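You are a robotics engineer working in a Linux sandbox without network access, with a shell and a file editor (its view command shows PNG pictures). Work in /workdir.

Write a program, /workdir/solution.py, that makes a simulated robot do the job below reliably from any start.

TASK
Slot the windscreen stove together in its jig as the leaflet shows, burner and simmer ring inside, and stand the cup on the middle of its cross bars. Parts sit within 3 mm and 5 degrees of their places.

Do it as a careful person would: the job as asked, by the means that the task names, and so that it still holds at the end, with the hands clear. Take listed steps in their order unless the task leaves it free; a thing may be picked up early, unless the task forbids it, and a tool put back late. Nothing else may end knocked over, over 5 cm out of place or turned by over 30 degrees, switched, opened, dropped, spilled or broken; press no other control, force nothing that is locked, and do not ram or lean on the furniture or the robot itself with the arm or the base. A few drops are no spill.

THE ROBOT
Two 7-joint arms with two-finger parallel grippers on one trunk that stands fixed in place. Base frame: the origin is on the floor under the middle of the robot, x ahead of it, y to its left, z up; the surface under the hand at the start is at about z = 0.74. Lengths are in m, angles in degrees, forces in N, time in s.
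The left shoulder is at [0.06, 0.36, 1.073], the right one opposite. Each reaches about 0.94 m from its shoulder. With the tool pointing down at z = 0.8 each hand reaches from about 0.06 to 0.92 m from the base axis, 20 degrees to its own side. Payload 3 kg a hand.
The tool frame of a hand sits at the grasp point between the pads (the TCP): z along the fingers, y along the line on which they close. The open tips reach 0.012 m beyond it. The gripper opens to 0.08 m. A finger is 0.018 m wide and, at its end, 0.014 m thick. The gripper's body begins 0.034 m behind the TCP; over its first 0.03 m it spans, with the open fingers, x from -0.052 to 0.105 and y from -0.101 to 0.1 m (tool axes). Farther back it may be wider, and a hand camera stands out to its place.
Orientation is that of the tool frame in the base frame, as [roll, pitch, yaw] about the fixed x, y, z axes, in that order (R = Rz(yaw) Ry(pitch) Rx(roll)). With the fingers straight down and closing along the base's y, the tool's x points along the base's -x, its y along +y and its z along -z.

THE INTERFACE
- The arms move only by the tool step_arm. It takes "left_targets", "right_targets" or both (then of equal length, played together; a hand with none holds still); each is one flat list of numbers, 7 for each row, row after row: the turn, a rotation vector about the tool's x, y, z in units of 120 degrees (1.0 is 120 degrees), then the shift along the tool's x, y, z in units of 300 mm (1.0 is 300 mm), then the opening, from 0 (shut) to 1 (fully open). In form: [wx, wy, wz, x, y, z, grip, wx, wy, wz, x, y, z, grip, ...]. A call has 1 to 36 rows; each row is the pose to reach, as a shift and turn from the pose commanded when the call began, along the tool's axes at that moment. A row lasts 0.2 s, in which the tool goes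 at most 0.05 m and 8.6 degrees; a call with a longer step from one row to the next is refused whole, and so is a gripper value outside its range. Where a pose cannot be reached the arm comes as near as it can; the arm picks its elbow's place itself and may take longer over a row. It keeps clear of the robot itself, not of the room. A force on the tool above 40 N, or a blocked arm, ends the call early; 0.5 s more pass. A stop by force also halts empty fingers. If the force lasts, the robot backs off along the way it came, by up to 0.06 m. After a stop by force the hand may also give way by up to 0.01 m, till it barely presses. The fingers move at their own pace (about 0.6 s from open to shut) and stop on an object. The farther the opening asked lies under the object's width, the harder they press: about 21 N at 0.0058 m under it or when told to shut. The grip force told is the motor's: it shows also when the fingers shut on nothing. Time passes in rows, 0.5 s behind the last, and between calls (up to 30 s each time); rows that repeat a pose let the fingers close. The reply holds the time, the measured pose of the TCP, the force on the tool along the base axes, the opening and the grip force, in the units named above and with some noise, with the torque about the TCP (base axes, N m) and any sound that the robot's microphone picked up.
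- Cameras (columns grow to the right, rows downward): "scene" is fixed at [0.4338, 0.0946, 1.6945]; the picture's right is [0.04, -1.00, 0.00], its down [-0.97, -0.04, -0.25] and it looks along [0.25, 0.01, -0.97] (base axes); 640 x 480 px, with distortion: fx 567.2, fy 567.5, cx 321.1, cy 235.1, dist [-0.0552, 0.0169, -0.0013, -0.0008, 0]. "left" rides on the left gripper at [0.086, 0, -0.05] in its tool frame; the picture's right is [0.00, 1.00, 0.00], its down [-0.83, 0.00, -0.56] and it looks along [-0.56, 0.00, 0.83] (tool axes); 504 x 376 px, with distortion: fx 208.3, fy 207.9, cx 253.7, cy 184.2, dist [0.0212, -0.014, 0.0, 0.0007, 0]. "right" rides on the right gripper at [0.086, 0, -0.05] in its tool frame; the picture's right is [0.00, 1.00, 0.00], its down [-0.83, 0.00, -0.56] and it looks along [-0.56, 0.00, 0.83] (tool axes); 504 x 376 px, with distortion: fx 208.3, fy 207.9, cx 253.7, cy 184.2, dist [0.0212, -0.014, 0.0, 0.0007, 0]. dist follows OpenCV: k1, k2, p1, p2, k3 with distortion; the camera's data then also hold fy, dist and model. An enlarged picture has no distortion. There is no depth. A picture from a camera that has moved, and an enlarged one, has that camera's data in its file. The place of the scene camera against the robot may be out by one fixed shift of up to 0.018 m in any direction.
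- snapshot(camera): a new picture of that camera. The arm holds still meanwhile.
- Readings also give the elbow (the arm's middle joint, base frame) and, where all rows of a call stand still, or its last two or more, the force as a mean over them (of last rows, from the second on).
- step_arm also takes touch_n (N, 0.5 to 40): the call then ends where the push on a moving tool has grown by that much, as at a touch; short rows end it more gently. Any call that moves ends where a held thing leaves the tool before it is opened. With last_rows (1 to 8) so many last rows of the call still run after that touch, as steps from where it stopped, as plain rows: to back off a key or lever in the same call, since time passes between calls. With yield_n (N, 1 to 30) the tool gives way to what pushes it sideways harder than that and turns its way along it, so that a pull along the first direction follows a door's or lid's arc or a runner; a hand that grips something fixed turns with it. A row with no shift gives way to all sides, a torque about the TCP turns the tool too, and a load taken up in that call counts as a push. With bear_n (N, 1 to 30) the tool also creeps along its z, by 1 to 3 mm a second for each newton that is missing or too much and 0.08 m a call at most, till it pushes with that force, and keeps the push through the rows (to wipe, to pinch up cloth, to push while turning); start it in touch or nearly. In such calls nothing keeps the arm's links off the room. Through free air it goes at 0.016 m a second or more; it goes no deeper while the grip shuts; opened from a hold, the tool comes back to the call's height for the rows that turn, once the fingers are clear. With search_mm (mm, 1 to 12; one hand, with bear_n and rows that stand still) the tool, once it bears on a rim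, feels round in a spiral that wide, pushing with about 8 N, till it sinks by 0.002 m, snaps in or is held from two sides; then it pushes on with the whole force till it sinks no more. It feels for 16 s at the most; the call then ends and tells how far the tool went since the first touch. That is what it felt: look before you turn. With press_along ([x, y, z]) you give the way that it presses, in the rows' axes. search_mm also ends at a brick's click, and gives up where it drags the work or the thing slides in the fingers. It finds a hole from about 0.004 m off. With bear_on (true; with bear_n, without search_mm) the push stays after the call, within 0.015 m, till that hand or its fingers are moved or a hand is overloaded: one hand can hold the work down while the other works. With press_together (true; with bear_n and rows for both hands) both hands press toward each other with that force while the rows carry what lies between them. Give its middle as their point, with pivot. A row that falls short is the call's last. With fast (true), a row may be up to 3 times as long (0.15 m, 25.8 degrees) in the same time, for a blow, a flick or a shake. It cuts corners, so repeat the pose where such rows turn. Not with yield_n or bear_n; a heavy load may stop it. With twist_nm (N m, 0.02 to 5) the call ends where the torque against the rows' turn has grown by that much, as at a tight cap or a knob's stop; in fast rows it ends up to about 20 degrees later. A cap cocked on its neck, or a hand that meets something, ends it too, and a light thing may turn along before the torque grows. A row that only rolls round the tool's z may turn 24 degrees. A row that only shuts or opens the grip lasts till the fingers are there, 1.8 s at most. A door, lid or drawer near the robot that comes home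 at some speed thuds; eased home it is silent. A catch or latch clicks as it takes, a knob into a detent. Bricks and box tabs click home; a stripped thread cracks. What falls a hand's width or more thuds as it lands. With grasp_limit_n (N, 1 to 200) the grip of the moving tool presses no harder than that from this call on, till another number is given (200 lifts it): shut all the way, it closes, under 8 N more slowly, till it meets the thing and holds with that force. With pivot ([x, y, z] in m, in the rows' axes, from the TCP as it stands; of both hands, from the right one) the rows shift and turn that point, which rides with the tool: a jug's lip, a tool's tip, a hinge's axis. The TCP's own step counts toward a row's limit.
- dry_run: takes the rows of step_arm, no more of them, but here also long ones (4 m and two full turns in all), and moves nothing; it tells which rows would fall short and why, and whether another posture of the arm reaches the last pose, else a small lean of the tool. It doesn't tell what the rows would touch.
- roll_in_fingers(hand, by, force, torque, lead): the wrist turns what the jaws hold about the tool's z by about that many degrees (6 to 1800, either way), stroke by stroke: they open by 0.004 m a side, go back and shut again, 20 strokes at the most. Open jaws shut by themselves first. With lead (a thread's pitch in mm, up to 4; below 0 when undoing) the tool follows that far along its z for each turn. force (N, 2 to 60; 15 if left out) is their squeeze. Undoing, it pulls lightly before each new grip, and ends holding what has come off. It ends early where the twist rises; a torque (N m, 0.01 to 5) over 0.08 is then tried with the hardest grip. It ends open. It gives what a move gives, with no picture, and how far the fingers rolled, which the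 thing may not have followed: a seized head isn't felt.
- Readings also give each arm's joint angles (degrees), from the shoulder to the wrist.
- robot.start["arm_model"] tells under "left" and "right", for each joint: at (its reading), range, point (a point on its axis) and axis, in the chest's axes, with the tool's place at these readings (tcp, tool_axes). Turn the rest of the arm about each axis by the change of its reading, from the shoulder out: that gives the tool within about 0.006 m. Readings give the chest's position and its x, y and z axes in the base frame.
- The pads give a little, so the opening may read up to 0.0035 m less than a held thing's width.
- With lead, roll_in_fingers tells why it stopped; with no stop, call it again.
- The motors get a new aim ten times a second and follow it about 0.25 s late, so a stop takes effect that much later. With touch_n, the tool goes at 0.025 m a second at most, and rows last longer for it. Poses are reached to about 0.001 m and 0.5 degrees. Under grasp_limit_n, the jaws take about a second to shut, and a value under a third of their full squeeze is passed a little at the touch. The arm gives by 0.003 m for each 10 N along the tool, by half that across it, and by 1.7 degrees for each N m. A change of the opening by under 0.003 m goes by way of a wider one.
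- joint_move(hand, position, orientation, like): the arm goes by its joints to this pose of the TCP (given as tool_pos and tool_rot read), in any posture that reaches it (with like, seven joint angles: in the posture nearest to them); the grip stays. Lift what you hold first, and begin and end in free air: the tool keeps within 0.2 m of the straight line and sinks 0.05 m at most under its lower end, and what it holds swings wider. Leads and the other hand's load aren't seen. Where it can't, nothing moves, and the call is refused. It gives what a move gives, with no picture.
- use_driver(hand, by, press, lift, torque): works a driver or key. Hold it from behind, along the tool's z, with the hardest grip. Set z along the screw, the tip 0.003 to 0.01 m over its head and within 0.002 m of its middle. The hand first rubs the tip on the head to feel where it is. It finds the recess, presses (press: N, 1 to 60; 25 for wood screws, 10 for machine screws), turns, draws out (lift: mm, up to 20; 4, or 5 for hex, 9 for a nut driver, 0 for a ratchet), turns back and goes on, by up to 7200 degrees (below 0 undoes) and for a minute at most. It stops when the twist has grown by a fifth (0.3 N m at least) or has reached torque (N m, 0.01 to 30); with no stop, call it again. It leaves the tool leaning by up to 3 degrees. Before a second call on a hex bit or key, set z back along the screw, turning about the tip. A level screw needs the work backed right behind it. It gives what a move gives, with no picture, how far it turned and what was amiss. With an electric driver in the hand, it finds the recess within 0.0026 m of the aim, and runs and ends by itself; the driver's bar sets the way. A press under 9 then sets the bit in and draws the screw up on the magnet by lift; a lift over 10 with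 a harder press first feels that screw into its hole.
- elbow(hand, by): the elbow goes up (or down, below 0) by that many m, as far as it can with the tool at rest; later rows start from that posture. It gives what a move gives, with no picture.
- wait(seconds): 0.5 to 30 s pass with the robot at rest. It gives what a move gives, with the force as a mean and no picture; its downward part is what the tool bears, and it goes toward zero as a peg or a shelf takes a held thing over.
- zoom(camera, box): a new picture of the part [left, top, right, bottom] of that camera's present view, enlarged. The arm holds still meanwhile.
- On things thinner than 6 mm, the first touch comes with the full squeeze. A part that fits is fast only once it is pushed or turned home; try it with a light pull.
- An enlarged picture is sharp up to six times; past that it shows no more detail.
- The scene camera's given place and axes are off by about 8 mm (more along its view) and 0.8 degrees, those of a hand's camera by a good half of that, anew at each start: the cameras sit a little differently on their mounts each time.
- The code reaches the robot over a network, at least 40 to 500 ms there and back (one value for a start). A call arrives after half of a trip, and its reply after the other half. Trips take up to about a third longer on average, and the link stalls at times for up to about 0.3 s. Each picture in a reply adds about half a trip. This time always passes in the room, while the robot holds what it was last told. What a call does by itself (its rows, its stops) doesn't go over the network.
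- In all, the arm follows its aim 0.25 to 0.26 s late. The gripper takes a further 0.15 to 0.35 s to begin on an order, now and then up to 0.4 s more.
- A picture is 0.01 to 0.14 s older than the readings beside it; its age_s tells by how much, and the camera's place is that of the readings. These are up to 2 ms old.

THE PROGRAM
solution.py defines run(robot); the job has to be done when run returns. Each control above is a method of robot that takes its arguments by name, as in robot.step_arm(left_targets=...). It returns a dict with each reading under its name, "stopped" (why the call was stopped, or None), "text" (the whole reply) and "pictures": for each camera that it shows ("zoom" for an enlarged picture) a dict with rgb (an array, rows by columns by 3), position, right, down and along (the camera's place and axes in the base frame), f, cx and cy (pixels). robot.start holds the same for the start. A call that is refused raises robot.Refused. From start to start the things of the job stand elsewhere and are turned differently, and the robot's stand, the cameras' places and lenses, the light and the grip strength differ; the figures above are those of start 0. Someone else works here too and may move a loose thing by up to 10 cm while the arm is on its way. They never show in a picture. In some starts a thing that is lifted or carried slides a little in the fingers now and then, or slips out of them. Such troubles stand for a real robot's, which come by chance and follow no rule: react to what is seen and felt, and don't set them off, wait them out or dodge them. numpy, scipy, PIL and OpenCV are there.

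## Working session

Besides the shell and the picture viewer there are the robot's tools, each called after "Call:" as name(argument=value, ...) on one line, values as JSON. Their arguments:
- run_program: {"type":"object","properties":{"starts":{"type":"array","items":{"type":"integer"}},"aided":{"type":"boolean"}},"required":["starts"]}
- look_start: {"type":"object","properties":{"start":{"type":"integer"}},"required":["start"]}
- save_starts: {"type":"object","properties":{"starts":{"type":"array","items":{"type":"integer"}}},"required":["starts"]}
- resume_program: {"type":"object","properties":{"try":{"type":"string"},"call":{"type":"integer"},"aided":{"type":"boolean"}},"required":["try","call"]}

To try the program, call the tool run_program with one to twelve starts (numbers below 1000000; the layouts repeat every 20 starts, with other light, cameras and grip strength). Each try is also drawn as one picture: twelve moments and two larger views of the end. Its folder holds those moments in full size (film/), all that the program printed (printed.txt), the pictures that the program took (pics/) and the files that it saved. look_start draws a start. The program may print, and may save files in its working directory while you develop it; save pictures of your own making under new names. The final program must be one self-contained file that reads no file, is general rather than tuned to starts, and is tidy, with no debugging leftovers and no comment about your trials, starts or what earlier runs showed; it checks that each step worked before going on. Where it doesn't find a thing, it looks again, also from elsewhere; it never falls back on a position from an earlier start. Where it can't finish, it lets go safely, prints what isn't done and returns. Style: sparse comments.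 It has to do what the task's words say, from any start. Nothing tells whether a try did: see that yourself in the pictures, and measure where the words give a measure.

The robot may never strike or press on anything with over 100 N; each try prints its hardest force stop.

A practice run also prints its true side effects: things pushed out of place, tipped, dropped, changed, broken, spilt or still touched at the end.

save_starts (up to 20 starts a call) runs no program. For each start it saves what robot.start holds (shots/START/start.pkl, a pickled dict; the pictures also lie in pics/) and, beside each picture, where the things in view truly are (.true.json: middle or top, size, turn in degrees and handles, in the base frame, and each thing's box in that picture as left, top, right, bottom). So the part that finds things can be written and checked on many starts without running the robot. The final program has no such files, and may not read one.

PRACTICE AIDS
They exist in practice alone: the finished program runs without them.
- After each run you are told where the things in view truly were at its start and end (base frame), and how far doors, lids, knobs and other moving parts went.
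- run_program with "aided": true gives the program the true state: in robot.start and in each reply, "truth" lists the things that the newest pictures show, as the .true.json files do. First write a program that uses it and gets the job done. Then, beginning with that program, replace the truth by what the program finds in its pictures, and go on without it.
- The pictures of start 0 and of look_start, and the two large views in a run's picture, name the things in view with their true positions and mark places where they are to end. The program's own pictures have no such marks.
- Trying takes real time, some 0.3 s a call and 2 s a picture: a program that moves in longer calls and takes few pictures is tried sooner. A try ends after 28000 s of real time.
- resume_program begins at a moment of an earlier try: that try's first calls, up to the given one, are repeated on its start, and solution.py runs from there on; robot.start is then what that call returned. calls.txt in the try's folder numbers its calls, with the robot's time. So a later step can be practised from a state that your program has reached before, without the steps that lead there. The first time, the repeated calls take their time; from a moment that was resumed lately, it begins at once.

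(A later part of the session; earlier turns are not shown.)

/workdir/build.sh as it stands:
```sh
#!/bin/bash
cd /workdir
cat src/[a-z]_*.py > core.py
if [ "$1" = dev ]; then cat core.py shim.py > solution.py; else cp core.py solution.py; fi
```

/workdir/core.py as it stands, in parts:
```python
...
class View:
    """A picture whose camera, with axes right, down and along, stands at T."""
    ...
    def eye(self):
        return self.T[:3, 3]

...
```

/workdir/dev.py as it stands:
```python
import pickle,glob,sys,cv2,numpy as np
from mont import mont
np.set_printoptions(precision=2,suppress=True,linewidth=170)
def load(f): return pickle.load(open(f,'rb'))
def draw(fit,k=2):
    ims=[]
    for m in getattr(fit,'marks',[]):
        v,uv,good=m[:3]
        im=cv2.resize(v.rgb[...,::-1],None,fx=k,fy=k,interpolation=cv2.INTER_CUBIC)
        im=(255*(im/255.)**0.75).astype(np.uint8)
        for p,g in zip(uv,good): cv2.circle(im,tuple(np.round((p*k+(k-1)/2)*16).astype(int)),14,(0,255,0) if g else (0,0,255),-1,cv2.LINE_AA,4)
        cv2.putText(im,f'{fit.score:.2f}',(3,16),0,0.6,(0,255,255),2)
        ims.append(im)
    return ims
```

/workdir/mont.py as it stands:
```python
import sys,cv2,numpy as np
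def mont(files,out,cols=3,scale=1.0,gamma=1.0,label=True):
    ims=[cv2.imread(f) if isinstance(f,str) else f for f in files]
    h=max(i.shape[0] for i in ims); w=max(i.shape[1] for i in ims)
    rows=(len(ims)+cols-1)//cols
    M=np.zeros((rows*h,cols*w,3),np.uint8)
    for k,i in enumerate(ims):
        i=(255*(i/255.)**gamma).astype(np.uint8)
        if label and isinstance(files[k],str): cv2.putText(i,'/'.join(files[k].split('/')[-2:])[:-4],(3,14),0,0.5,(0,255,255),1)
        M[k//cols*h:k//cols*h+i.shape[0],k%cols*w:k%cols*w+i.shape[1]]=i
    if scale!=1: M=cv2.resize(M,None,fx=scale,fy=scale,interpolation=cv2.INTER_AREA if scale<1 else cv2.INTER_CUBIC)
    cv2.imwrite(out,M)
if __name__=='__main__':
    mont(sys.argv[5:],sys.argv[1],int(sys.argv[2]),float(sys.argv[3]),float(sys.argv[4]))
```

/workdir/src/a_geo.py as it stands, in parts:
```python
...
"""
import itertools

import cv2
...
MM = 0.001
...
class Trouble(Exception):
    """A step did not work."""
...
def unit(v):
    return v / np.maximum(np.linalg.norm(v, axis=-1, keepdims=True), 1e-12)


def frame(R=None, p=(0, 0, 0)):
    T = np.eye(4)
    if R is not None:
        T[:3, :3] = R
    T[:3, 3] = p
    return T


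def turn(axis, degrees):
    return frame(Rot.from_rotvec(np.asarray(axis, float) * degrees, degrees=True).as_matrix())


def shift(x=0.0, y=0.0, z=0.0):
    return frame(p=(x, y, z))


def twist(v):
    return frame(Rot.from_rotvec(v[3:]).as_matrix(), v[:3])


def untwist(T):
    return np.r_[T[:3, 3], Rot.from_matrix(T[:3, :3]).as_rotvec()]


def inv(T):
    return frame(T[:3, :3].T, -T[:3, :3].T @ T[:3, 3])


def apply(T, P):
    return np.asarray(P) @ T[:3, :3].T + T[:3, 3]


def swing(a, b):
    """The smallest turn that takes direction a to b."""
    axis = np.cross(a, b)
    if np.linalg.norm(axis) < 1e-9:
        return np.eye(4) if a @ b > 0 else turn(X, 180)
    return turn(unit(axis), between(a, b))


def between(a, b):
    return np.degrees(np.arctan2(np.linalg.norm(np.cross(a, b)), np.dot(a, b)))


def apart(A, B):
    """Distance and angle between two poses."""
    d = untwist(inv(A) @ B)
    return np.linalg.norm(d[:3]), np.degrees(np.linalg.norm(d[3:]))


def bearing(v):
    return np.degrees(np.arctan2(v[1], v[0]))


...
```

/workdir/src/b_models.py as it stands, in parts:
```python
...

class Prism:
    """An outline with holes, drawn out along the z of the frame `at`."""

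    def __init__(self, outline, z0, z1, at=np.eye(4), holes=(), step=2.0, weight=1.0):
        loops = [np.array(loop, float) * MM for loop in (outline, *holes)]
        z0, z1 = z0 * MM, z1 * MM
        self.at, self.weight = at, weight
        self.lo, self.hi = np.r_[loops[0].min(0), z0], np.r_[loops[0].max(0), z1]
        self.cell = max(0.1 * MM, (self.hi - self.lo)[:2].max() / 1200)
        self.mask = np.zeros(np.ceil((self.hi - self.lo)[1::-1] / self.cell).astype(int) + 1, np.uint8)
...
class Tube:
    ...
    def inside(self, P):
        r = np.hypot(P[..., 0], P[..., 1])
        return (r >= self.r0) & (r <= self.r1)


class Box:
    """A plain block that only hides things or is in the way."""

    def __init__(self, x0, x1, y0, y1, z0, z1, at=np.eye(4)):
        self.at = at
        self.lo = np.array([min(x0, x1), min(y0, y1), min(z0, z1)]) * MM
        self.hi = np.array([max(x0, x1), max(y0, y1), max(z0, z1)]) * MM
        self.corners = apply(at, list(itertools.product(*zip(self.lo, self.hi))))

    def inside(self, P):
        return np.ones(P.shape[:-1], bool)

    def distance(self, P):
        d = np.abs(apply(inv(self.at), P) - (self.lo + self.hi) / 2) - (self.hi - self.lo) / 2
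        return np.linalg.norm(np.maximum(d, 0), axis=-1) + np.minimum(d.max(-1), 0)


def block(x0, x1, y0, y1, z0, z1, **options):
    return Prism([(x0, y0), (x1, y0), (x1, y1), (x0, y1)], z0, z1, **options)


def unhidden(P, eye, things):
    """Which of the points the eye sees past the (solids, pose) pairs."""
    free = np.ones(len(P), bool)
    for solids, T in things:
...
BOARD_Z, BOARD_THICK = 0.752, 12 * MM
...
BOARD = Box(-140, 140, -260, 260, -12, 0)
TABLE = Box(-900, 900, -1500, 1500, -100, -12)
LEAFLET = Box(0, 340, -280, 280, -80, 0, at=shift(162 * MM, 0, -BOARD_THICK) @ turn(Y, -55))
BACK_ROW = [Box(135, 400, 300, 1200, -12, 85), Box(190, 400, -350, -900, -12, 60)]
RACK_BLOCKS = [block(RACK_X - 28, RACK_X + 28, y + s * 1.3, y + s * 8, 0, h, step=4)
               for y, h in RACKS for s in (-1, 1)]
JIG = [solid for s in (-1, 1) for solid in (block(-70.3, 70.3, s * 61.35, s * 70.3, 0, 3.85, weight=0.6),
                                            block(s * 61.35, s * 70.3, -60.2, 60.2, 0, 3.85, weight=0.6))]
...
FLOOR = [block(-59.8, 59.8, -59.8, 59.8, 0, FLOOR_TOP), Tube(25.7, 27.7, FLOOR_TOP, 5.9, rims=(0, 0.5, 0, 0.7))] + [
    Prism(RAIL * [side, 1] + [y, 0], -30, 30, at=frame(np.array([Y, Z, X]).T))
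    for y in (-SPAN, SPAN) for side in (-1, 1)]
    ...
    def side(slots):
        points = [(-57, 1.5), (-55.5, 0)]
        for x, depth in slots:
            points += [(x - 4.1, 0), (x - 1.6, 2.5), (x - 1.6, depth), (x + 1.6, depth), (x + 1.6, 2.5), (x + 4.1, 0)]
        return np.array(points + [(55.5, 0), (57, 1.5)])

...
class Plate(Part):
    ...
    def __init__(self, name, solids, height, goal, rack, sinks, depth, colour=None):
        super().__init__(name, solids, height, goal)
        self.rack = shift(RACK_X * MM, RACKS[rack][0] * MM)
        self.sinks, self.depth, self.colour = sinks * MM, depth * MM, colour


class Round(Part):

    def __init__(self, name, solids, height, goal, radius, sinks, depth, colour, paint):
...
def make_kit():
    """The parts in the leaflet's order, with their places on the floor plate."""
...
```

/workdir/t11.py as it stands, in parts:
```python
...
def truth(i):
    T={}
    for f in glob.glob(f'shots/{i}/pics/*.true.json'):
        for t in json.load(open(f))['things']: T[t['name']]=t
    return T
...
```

```bash
cd /workdir && python3 - <<'EOF'
import re
s=open('src/b_models.py').read()
s=s.replace('''class Prism:
    """An outline with holes''','''class Box:
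    """A plain block in the frame `at` that only hides things or is in the way."""

    def __init__(self, x0, x1, y0, y1, z0, z1, at=np.eye(4)):
        self.at = at
        self.lo = np.array([min(x0, x1), min(y0, y1), min(z0, z1)]) * MM
        self.hi = np.array([max(x0, x1), max(y0, y1), max(z0, z1)]) * MM

    def inside(self, P):
        return np.ones(P.shape[:-1], bool)

    def distance(self, P):
        d = np.abs(apply(inv(self.at), P) - (self.lo + self.hi) / 2) - (self.hi - self.lo) / 2
        return np.linalg.norm(np.maximum(d, 0), axis=-1) + np.minimum(d.max(-1), 0)

    def skin(self, step):
        """Points all over the faces."""
        lines = [np.linspace(a, b, 2 + int((b - a) / step)) for a, b in zip(self.lo, self.hi)]
        P = np.stack(np.meshgrid(*lines), -1).reshape(-1, 3)
        return apply(self.at, P[np.any((P == self.lo) | (P == self.hi), 1)])


class Prism(Box):
    """An outline with holes''')
a=s.index('class Box:\n    """A plain block that only'); b=s.index('def block(')
s=s[:a]+s[b:]
s=s.replace('''        return (r >= self.r0) & (r <= self.r1)

''','''        return (r >= self.r0) & (r <= self.r1)

    def distance(self, P):
        out = np.hypot(P[..., 0], P[..., 1]) - self.r1
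        up = np.maximum(self.lo[2] - P[..., 2], P[..., 2] - self.hi[2])
        return np.hypot(np.maximum(out, 0), np.maximum(up, 0)) + np.minimum(np.maximum(out, up), 0)

''')
open('src/b_models.py','w').write(s)
EOF
cat > src/d_arms.py <<'EOF'
# ---------------------------------------------------------------- arms

DOWN = frame(np.diag([-1.0, 1, -1]))
TIP, FULL_WIDTH = 12 * MM, 80 * MM
TRAVEL_Z = BOARD_Z + 0.175
HAND_BODY = [Box(-19, 19, -104, 104, -112, -34), Box(-52, -30, -18, 18, -82, -45), Box(73, 111, -16, 16, -84, -49),
             Box(19, 80, -8, 8, -99, -68), Box(-46, 46, -46, 46, -170, -110)]


def fingers(width):
    w = width / MM / 2
    return [box for s in (-1, 1) for box in (Box(-9, 9, s * w, s * (w + 14), -6, 12),
                                             Box(-11, 11, s * (w + 4), s * (w + 26), -34, -6))]


def tool(p, heading, pitch=0.0):
    """The tool at p, its camera looking toward `heading`, its fingers leaning that way by `pitch`."""
    return shift(*p) @ turn(Z, heading) @ turn(Y, -pitch) @ DOWN


def viewpoint(point, heading, pitch, distance=0.25):
    """A tool pose at travel height or above from which the camera sees the point over the fingers."""
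    camera, sight = np.array([0.086, 0, -0.05]), turn(Y, -46)[:3, 2]
    T = tool(point, heading, pitch)
    lowest = (point[2] - TRAVEL_Z - T[2, :3] @ camera) / (T[2, :3] @ sight)
    return T @ shift(*-(camera + sight * max(distance, lowest)))


def lifted(T, z=TRAVEL_Z):
    return shift(z=max(0.0, z - T[2, 3])) @ T


class Link:
    """The robot with its latest readings."""

    def __init__(self, robot):
        self.robot, self.readings = robot, dict(robot.start)

    def call(self, name, **arguments):
        try:
            reply = getattr(self.robot, name)(**arguments)
        except self.robot.Refused as refusal:
            raise Trouble(f'{name} was refused: {refusal}')
        if name != 'dry_run':
            self.readings.update(reply)
        return reply


class Arm:
    """One arm. `aim` is the pose last commanded, and `bias` makes up for how the arm misses it."""

    def __init__(self, link, side):
        self.link, self.side, self.sign = link, side, 1 if side == 'left' else -1
        start = link.robot.start
        chest = frame(np.array(start['chest axes']).T, start['chest position'])
        self.shoulder = apply(chest, start['arm_model'][side]['point'][1])
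        self.aim, self.bias, self.opening = self.pose, np.eye(4), min(self.width, FULL_WIDTH)
        self.lens = View(start['pictures'][side])
        self.mount = inv(self.pose) @ self.lens.T
        self.home = tool(self.shoulder * [1, 1, 0] + [0.3, 0.08 * self.sign, TRAVEL_Z + 0.13], -20 * self.sign)
        self.other = None

    def reading(self, name):
        return np.array(self.link.readings[f'{self.side}_{name}'])

    @property
    def pose(self):
        return frame(Rot.from_euler('xyz', self.reading('tool_rot'), degrees=True).as_matrix(), self.reading('tool_pos'))

    @property
    def width(self):
        return float(self.reading('width'))

    @property
    def shape(self):
        return HAND_BODY + fingers(self.width), self.pose

    def coordinates(self, T):
        """Position, lean and heading, the last one unwrapped about the middle of the wrist's range."""
        lean = swing(-Z, T[:3, 2])
        middle = bearing(T[:3, 3] - self.shoulder) - 45 * self.sign
        off = (bearing(-(inv(lean) @ T)[:3, 0]) - middle + 180) % 360 - 180
        return np.r_[T[:3, 3], untwist(lean)[3:5], middle + off], off

    def strain(self, T):
        """How awkward a pose is for this arm; infinite if it is out of reach."""
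        z, out = T[:3, 2], unit((T[:3, 3] - self.shoulder) * [1, 1, 0])
        wrist = T[:3, 3] - 0.207 * z - 0.088 * unit(out - (out @ z) * z)
        stretch, off = np.linalg.norm(wrist - self.shoulder), abs(self.coordinates(T)[1])
        if not 0.22 < stretch < 0.712 or off > 150:
            return np.inf
        return (max(stretch - 0.62, 0.32 - stretch, 0) / 0.07) ** 2 + (off / 130) ** 4

    def path(self, targets, step, angle=7.5):
        poses, last = [], self.aim @ inv(self.bias)
        for target in targets:
            a, b = self.coordinates(last)[0], self.coordinates(target)[0]
            turned = abs(b[5] - a[5]) + np.degrees(np.linalg.norm((b - a)[3:5]))
            n = int(np.ceil(max(np.linalg.norm((b - a)[:3]) / step, turned / angle) - 1e-6))
            for c in np.linspace(a, b, n + 1)[1:]:
                poses.append(twist(np.r_[c[:5], 0]) @ turn(Z, c[5]) @ DOWN)
            last = target
        return poses

    def rows(self, poses):
        scale = [np.radians(120)] * 3 + [0.3] * 3
        return [float(x) for T in poses
                for x in (*np.roll(untwist(inv(self.aim) @ T @ self.bias), 3) / scale, self.opening / FULL_WIDTH)]

    def reaches(self, targets):
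        poses = self.path(targets, 0.15, 40)[:36]
        return not poses or 'short' not in self.link.call('dry_run', **{f'{self.side}_targets': self.rows(poses)})['text']

    def play(self, poses, **options):
        """Runs through the poses, a row each. Tells why it stopped early, if it did."""
        while poses:
            far = [i for i, T in enumerate(poses) if apart(self.aim, T)[1] > 165]
            n = min(36, *far, len(poses))
            stopped = self.link.call('step_arm', **{f'{self.side}_targets': self.rows(poses[:n])}, **options)['stopped']
            self.aim, poses = poses[n - 1] @ self.bias, poses[n:]
            if stopped or apart(self.pose @ self.bias, self.aim)[0] > 0.02:
                self.aim = self.pose @ self.bias
                return stopped or 'the arm fell short'
        return None

    def move(self, *targets, step=0.04):
        poses = self.path(targets, step)
        stopped = poses and self.play(poses + poses[-1:])
        if stopped:
            raise Trouble(f'the {self.side} arm stopped: {stopped}')

    def settle(self, target, within=0.25 * MM):
        """Moves to the target and corrects what the arm misses it by."""
        self.move(target, step=0.015)
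        for _ in range(4):
            miss, angle = apart(self.pose, target)
            if miss < within and angle < within / MM * 0.6:
                return
            if miss > 8 * MM or angle > 4:
                raise Trouble(f'the {self.side} arm cannot reach its place')
            self.bias = inv(self.pose) @ target @ self.bias
            self.play([target] * 2)

    def travel(self, target, step=0.045, shoo=True):
        """Up to travel height, across and down; the other arm makes way if it has to."""
        if apart(self.aim @ inv(self.bias), target) < (1e-6, np.inf) and apart(self.pose, target)[1] < 1:
            return
        self.bias = np.eye(4)
        if apart(self.aim, self.pose)[0] > 3 * MM:
            self.aim = self.pose
        stops = [lifted(self.aim), lifted(target), target]
        there = self.other.pose[:2, 3]
        gaps = [np.linalg.norm(T[:2, 3] - there) for T in [self.aim] + self.path(stops, step)]
        crossed = (target[1, 3] - there[1]) * self.sign < 0.12
        if shoo and (crossed or min(gaps) < min(0.3, gaps[0] - 0.01)):
            self.other.travel(self.other.home, shoo=False)
        self.move(*stops, step=step)

    def set_opening(self, opening, **options):
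        self.opening = float(np.clip(opening, 0, FULL_WIDTH))
        self.play([self.aim @ inv(self.bias)] * 2, **options)

    def view(self, picture):
        view = View(picture, self.pose @ self.mount)
        view.arm, view.tool, view.hands = self, self.pose, [self.shape, self.other.shape]
        return view

    def snapshot(self):
        return self.view(self.link.call('snapshot', camera=self.side)['pictures'][self.side])

    def look(self, point, radius):
        """An enlarged picture of what lies within the radius of a point."""
        q = apply(inv(self.pose @ self.mount), point)
        depth, size = max(q[2], 0.02), self.lens.size
        half = size * np.clip(radius * np.linalg.norm(q) / depth ** 2 * self.lens.f[1] / size[1], 1 / 12, 0.49)
        middle = np.clip(q[:2] / depth * self.lens.f + self.lens.c, half, size - half)
        box = [int(round(x)) for x in (*(middle - half), *(middle + half))]
        return self.view(self.link.call('zoom', camera=self.side, box=box)['pictures']['zoom'])
EOF
cat > src/e_plan.py <<'EOF'
# ---------------------------------------------------------------- grasps

BODY_SKIN = np.concatenate([box.skin(7 * MM) for box in HAND_BODY])
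Grasp = collections.namedtuple('Grasp', 'arm take put')


def crowding(T, width, things):
    """How tight the room is for the hand at T; infinite if it would touch something."""
    P = np.concatenate([box.skin(4 * MM) for box in fingers(width)] + [BODY_SKIN])
    margin = np.interp(P[:, 2], [-0.034, -0.006], [3 * MM, 1 * MM])
    P, cost = apply(T, P), 0.0
    for solids, pose in things:
        Q, hand, slack = apply(inv(pose), P), apply(inv(pose), T[:3, 3]), np.inf
        for solid in solids:
            if solid.distance(hand) < 0.16:
                slack = min(slack, np.min(solid.distance(Q) - margin))
        if slack < 0:
            return np.inf
        cost += np.exp(-slack / (4 * MM))
    return cost


def holds(part):
    """Ways to hold a part, each with a cost and the tool poses, in the part's frame, that are alike."""
    plate = isinstance(part, Plate)
    offsets = [(0, 0)] if not plate else [(x, abs(x) / 25 + (x == 0) * 9 * part.crossed) for x in (0, 16, -16, 28, -28)]
    pitches = (0, 8, -8, 15, -15, 22, -22, 30, -30) + (() if plate else (40, -40, 50, -50))
    for (x, cost), pitch, share in itertools.product(offsets, pitches, (1, 0.8, 0.62)):
        T = tool((x * MM, 0, part.height - part.depth * share), 0, pitch) @ shift(z=-TIP)
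        alike = [turn(Z, yaw) @ T for yaw in range(0, 360, 180 if plate else 15)]
        yield cost + (pitch / 22) ** 2 + 4 * (1 - share), alike


def plan(part, goal, arms, things, avoid=()):
    """Grasps that take the part from where it is to the goal, best first."""
    def cost_at(pose, T, width):
        around = things + [(part.solids, pose)]
        raised = frame(p=pose[:3, 2] * 0.03) @ pose @ T
        return max(crowding(pose @ T, width, around), crowding(raised, width, around))

    def strains(arm, pose, alike):
        return [max(arm.strain(pose @ T), arm.strain(lifted(pose @ T))) for T in alike]

    queue, tie = [], itertools.count()
    for (cost, alike), arm in itertools.product(list(holds(part)), arms):
        heapq.heappush(queue, (cost, next(tie), arm, alike, None))
    while queue:
        cost, _, arm, alike, grasp = heapq.heappop(queue)
        if grasp:
            yield grasp
            continue
        best = []
        for pose, width in ((part.pose, part.width + OPEN_TO_TAKE), (goal, part.width + OPEN_TO_LEAVE)):
            choice = (np.inf, None)
            for strain, i in sorted(zip(strains(arm, pose, alike), itertools.count())):
                if strain >= choice[0] - 0.3:
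                    break
                again = 2 * sum(pose is part.pose and apart(pose @ alike[i], T)[1] < 25 for T in avoid)
                total = strain + again + cost_at(pose, alike[i], width)
                choice = (total, alike[i]) if total < choice[0] else choice
            best.append(choice)
            if choice[1] is None:
                break
        else:
            grasp = Grasp(arm, best[0][1], best[1][1])
            heapq.heappush(queue, (cost + best[0][0] + best[1][0], next(tie), arm, alike, grasp))


EOF
python3 - <<'EOF'
s=open('/workdir/src/a_geo.py').read()
s=s.replace("import itertools\n","import collections\nimport heapq\nimport itertools\n")
open('/workdir/src/a_geo.py','w').write(s)
s=open('/workdir/src/e_plan.py').read()
s=s.replace("Grasp = collections","OPEN_TO_TAKE, OPEN_TO_LEAVE = 16 * MM, 10 * MM\nGrasp = collections")
open('/workdir/src/e_plan.py','w').write(s)
s=open('/workdir/src/b_models.py').read()
s=s.replace("self.sinks, self.depth, self.colour = sinks * MM, depth * MM, colour\n\n\nclass Round","self.sinks, self.depth, self.colour = sinks * MM, depth * MM, colour\n        self.crossed = colour == 'red'\n\n\nclass Round")
open('/workdir/src/b_models.py','w').write(s)
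s=open('/workdir/src/d_arms.py').read()
open('/workdir/src/d_arms.py','w').write(s.rstrip('\n')+'\n\n\n')
EOF
./build.sh; cat > t13.py <<'EOF'
from core import *
from dev import *
from t11 import truth
import time,json
class R:
    Refused=Exception
def setup(i):
    r=R(); r.start=load(f'shots/{i}/start.pkl'); link=Link(r); arms=[Arm(link,'left'),Arm(link,'right')]
    T=truth(i); b=np.array(T['stove floor plate']['centre']); board=shift(b[0],b[1],BOARD_Z)
    kit=make_kit()
    for p in kit:
        if isinstance(p,Plate): p.pose=board@p.rack
        else:
            t=T.get({'burner':'blue jet burner','simmer ring':'brass simmer ring','cup':'orange banded cup'}[p.name]) or truth(i+20)[{'burner':'blue jet burner','simmer ring':'brass simmer ring','cup':'orange banded cup'}[p.name]]
            c=np.array(t['centre']); q=(c-b)[:2]; out=q-np.clip(q,[-.135,-.255],[.135,.255])
            R_=turn(np.cross(Z,unit(np.r_[out,0])),t['tilt']) if t['tilt']>3 and np.any(out) else np.eye(4)
            p.pose=shift(*c)@R_@shift(z=-p.height/2)
    if b[1]<0: kit[4].goal,kit[5].goal=kit[5].goal,kit[4].goal
    return arms,board,kit
if __name__=='__main__':
  for i in range(20):
    arms,board,kit=setup(i); o=[]; t0=time.time()
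    for p in kit:
        things=[([BOARD,TABLE],board),([LEAFLET]+BACK_ROW,board),(RACK_BLOCKS+JIG,board),(FLOOR,board)]+[(q.solids,q.pose) for q in kit if q is not p]
        goal=board@p.goal
        g=next(plan(p,goal,arms,things),None)
        if g is None: o.append('NONE')
        else:
            T=p.pose@g.take; U=goal@g.put
            o.append(f"{g.arm.side[0]}{g.arm.coordinates(T)[0][5]:.0f}/{g.arm.coordinates(U)[0][5]:.0f} p{between(-Z,g.take[:3,2]):.0f} x{np.hypot(*apply(g.take,[0,0,TIP])[:2])*1000:.0f} d{(p.height-apply(g.take,[0,0,TIP])[2])*1000:.0f}")
        p.pose=goal
    print(i,board[:2,3].round(2),' | '.join(o),f'{time.time()-t0:.0f}s',flush=True)
EOF
timeout 550 python3 t13.py
```

```text
0 [0.7  0.09] l61/-60 p8 x0 d14 | l-60/-75 p0 x0 d10 | l0/0 p0 x0 d18 | l0/0 p0 x0 d18 | l0/-90 p0 x0 d18 | r0/90 p8 x0 d18 | r0/90 p8 x0 d13 | r0/0 p8 x16 d13 | l-75/-75 p0 x0 d22 21s
1 [0.74 0.09] l-46/-60 p8 x0 d14 | l-90/-60 p8 x0 d10 | l0/0 p8 x0 d18 | l0/0 p8 x0 d18 | l-0/-90 p8 x0 d18 | r0/90 p15 x0 d18 | NONE | NONE | r59/30 p15 x0 d22 18s
2 [0.7  0.04] NONE | l-15/-75 p0 x0 d10 | l0/-0 p8 x0 d18 | l0/0 p0 x0 d18 | l-0/-90 p8 x0 d18 | r0/90 p8 x0 d18 | r0/90 p30 x28 d8 | r-0/180 p8 x28 d8 | r59/45 p8 x0 d22 18s
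3 [ 0.7  -0.06] r30/60 p0 x0 d14 | l-60/-60 p8 x0 d10 | l-0/-0 p15 x0 d18 | l0/0 p8 x0 d18 | l0/-90 p0 x0 d18 | r-0/90 p8 x0 d18 | r0/90 p0 x0 d13 | r-0/0 p0 x16 d13 | r75/75 p0 x0 d22 17s
4 [ 0.7  -0.11] r15/60 p8 x0 d14 | l-60/-60 p8 x0 d10 | r0/0 p15 x0 d18 | l-0/-0 p8 x0 d18 | l-0/-90 p8 x0 d18 | r0/90 p0 x0 d18 | r0/90 p0 x0 d13 | r0/0 p0 x16 d13 | r45/60 p0 x0 d22 19s
5 [0.74 0.04] l-75/-60 p8 x0 d14 | l0/-60 p8 x0 d10 | l-0/0 p15 x0 d18 | l0/0 p8 x0 d18 | l-0/-90 p8 x0 d18 | r0/90 p15 x0 d18 | r0/90 p15 x0 d13 | r-0/0 p8 x28 d13 | r45/30 p15 x0 d22 23s
6 [ 0.64 -0.06] r90/60 p0 x0 d14 | r30/75 p8 x0 d10 | l0/0 p8 x0 d18 | l0/0 p0 x0 d18 | l-0/-90 p0 x0 d18 | r0/90 p0 x0 d18 | r0/90 p0 x0 d13 | r-0/0 p0 x16 d13 | r75/75 p0 x0 d22 25s
7 [0.64 0.04] l-120/-105 p22 x0 d14 | l-60/-75 p0 x0 d10 | l0/0 p0 x0 d18 | l-0/0 p0 x0 d18 | l0/-90 p0 x0 d18 | r0/90 p0 x0 d18 | r0/90 p0 x0 d13 | r-0/0 p0 x16 d13 | l-75/-75 p0 x0 d22 19s
8 [ 0.64 -0.06] r45/60 p15 x0 d14 | r45/75 p0 x0 d10 | l0/0 p8 x0 d18 | l0/-0 p0 x0 d18 | l-0/-90 p0 x0 d18 | r0/90 p0 x0 d18 | r0/90 p0 x0 d13 | r0/0 p0 x16 d13 | l-75/-75 p0 x0 d22 23s
9 [0.64 0.04] r30/60 p15 x0 d14 | l-90/-75 p0 x0 d10 | l0/0 p0 x0 d18 | l-0/0 p0 x0 d18 | l0/-90 p0 x0 d18 | r0/90 p0 x0 d18 | r0/90 p0 x0 d13 | r0/0 p0 x16 d13 | l-105/-75 p0 x0 d22 20s
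10 [0.64 0.04] l-75/-60 p0 x0 d14 | l-60/-75 p0 x0 d10 | l-0/0 p0 x0 d18 | l0/0 p0 x0 d18 | l0/-90 p0 x0 d18 | r0/90 p0 x0 d18 | r0/90 p0 x0 d13 | r0/0 p0 x16 d13 | l-90/-75 p0 x0 d22 16s
11 [ 0.7  -0.01] l-104/-120 p22 x0 d14 | l-90/-75 p0 x0 d10 | l-0/0 p8 x0 d18 | l-0/0 p0 x0 d18 | l0/-90 p0 x0 d18 | r0/90 p8 x0 d18 | r0/90 p0 x0 d13 | r0/0 p0 x16 d13 | l-75/-60 p8 x0 d22 17s
12 [0.64 0.09] l-60/-60 p0 x0 d14 | l-135/-75 p0 x0 d10 | l-0/0 p0 x0 d18 | l0/0 p0 x0 d18 | l-0/-90 p0 x0 d18 | r0/90 p0 x0 d18 | r0/90 p0 x0 d13 | r0/180 p0 x16 d13 | r59/60 p8 x0 d22 19s
13 [ 0.64 -0.01] l-15/-60 p0 x0 d14 | l-120/-75 p0 x0 d10 | l0/0 p0 x0 d18 | l0/0 p0 x0 d18 | l-0/-90 p0 x0 d18 | r0/90 p0 x0 d18 | r0/90 p0 x0 d13 | r0/0 p0 x16 d13 | r60/75 p0 x0 d22 14s
14 [ 0.74 -0.06] r30/60 p8 x0 d14 | r75/60 p8 x0 d10 | l0/0 p22 x0 d18 | l0/0 p15 x0 d18 | l0/-90 p15 x0 d18 | r0/90 p8 x0 d18 | r0/90 p0 x0 d13 | r-0/0 p0 x16 d13 | r60/30 p8 x0 d22 30s
15 [ 0.74 -0.06] l-60/-60 p15 x0 d14 | r75/75 p0 x0 d10 | l0/0 p22 x0 d18 | l-0/0 p15 x0 d18 | l0/-90 p15 x0 d18 | r0/90 p8 x0 d18 | r0/90 p0 x0 d13 | r0/0 p8 x16 d13 | r60/30 p8 x0 d22 27s
16 [ 0.74 -0.01] r75/60 p8 x0 d14 | l-90/-45 p8 x0 d10 | l0/0 p15 x0 d18 | l0/0 p15 x0 d18 | l0/-90 p8 x0 d18 | r0/90 p15 x0 d18 | r0/90 p8 x0 d13 | r-0/0 p8 x16 d13 | l-180/-165 p22 x0 d18 25s
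17 [0.74 0.04] l-31/-60 p8 x0 d14 | l-0/-60 p8 x0 d10 | l0/0 p15 x0 d18 | l0/0 p8 x0 d18 | l0/-90 p8 x0 d18 | r0/90 p15 x0 d18 | r0/90 p15 x0 d13 | r0/0 p8 x28 d13 | r-2/30 p15 x0 d22 27s
18 [ 0.74 -0.01] r60/60 p8 x0 d14 | NONE | l0/0 p15 x0 d18 | l-0/-0 p15 x0 d18 | l0/-90 p8 x0 d18 | r0/90 p15 x0 d18 | r0/90 p8 x0 d13 | r-0/0 p0 x16 d13 | r60/30 p8 x0 d22 20s
19 [0.7  0.09] l-75/-60 p15 x0 d14 | l-75/-75 p0 x0 d10 | l-0/-0 p0 x0 d18 | l-0/0 p0 x0 d18 | l-0/-90 p0 x0 d18 | r0/90 p8 x0 d18 | r0/90 p8 x0 d13 | r0/0 p8 x16 d13 | l-90/-75 p0 x0 d22 26s
```

```bash
cd /workdir && python3 - <<'EOF'
s=open('src/e_plan.py').read()
s=s.replace("(() if plate else (40, -40, 50, -50))","(() if plate else (37, -37, 44, -44, 52, -52))")
s=s.replace("itertools.product(offsets, pitches, (1, 0.8, 0.62))","itertools.product(offsets, pitches, (1, 0.8, 0.62) + (() if plate else (0.45,)))")
open('src/e_plan.py','w').write(s)
s=open('src/b_models.py').read()
s=s.replace("shift(162 * MM, 0, -BOARD_THICK)","shift(172 * MM, 0, -BOARD_THICK)")
open('src/b_models.py','w').write(s)
s=open('src/d_arms.py').read()
s=s.replace("stretch < 0.712","stretch < 0.715")
open('src/d_arms.py','w').write(s)
EOF
./build.sh; cat > t14.py <<'EOF'
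from t13 import *
for i,k in((2,0),(18,1),(16,8)):
    arms,board,kit=setup(i); p=kit[k]
    for q in kit[:k]: q.pose=board@q.goal
    print(i,[ (t['centre'],t['tilt'],t['yaw']) for n,t in truth(i).items() if n in('blue jet burner','brass simmer ring','orange banded cup')])
    things=[([BOARD,TABLE],board),([LEAFLET]+BACK_ROW,board),(RACK_BLOCKS+JIG,board),(FLOOR,board)]+[(q.solids,q.pose) for q in kit if q is not p]
    goal=board@p.goal; t0=time.time()
    for g in itertools.islice(plan(p,goal,arms,things),4):
        T=p.pose@g.take; U=goal@g.put
        print(f"  {g.arm.side[0]}{g.arm.coordinates(T)[0][5]:.0f}/{g.arm.coordinates(U)[0][5]:.0f} p{between(-Z,g.take[:3,2]):.0f} d{(p.height-apply(g.take,[0,0,TIP])[2])*1000:.0f}",T[:3,2].round(2),g.arm.strain(T),crowding(T,p.width+.016,things),round(time.time()-t0))
EOF
python3 t14.py; python3 mont.py tmp/a.png 2 1.3 0.8 shots/2/pics/000_right.png shots/18/pics/000_right.png shots/22/pics/000_left.png shots/38/pics/000_left.png
```

```text
2 [([0.851, -0.027, 0.762], 20, -84.0), ([0.546, 0.065, 0.755], 20, -1.0), ([0.744, -0.242, 0.778], 16, 24.0)]
  r193/120 p44 d14 [ 0.38  0.18 -0.91] 2.229127975522071 1.0003296989268584 3
  r193/120 p44 d11 [ 0.38  0.18 -0.91] 2.240206014486085 0.6167976517364018 3
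  r193/165 p44 d6 [ 0.38  0.18 -0.91] 2.2605788256534285 0.28913132417948095 3
  r193/120 p44 d9 [ 0.38  0.18 -0.91] 2.250525761618279 0.3790681422110452 3
18 [([0.637, -0.061, 0.767], 0, 156.0), ([0.873, -0.026, 0.758], 0, 101.0), ([0.677, -0.232, 0.783], 0, 34.0)]
  r210/165 p30 d6 [ 0.43  0.25 -0.87] 3.2650331181594314 1.4406372951538307 2
  r210/165 p30 d4 [ 0.43  0.25 -0.87] 3.2504717139685253 1.0943225003635646 2
16 [([0.611, -0.045, 0.767], 0, -167.0), ([0.623, 0.275, 0.752], 14, 23.0), ([0.852, 0.02, 0.783], 0, -93.0)]
  l-180/-165 p22 d22 [ 0.37 -0.   -0.93] 2.295000450243177 0.7740813374256138 5
  l-180/-165 p22 d18 [ 0.37 -0.   -0.93] 2.2704183653751366 0.3563112296358427 5
  l-30/-45 p22 d14 [ 0.32 -0.19 -0.93] 1.5251353987701155 0.9820735107509009 6
  l-180/-165 p22 d14 [ 0.37 -0.   -0.93] 2.2492920024585628 0.2099669967605098 6
```

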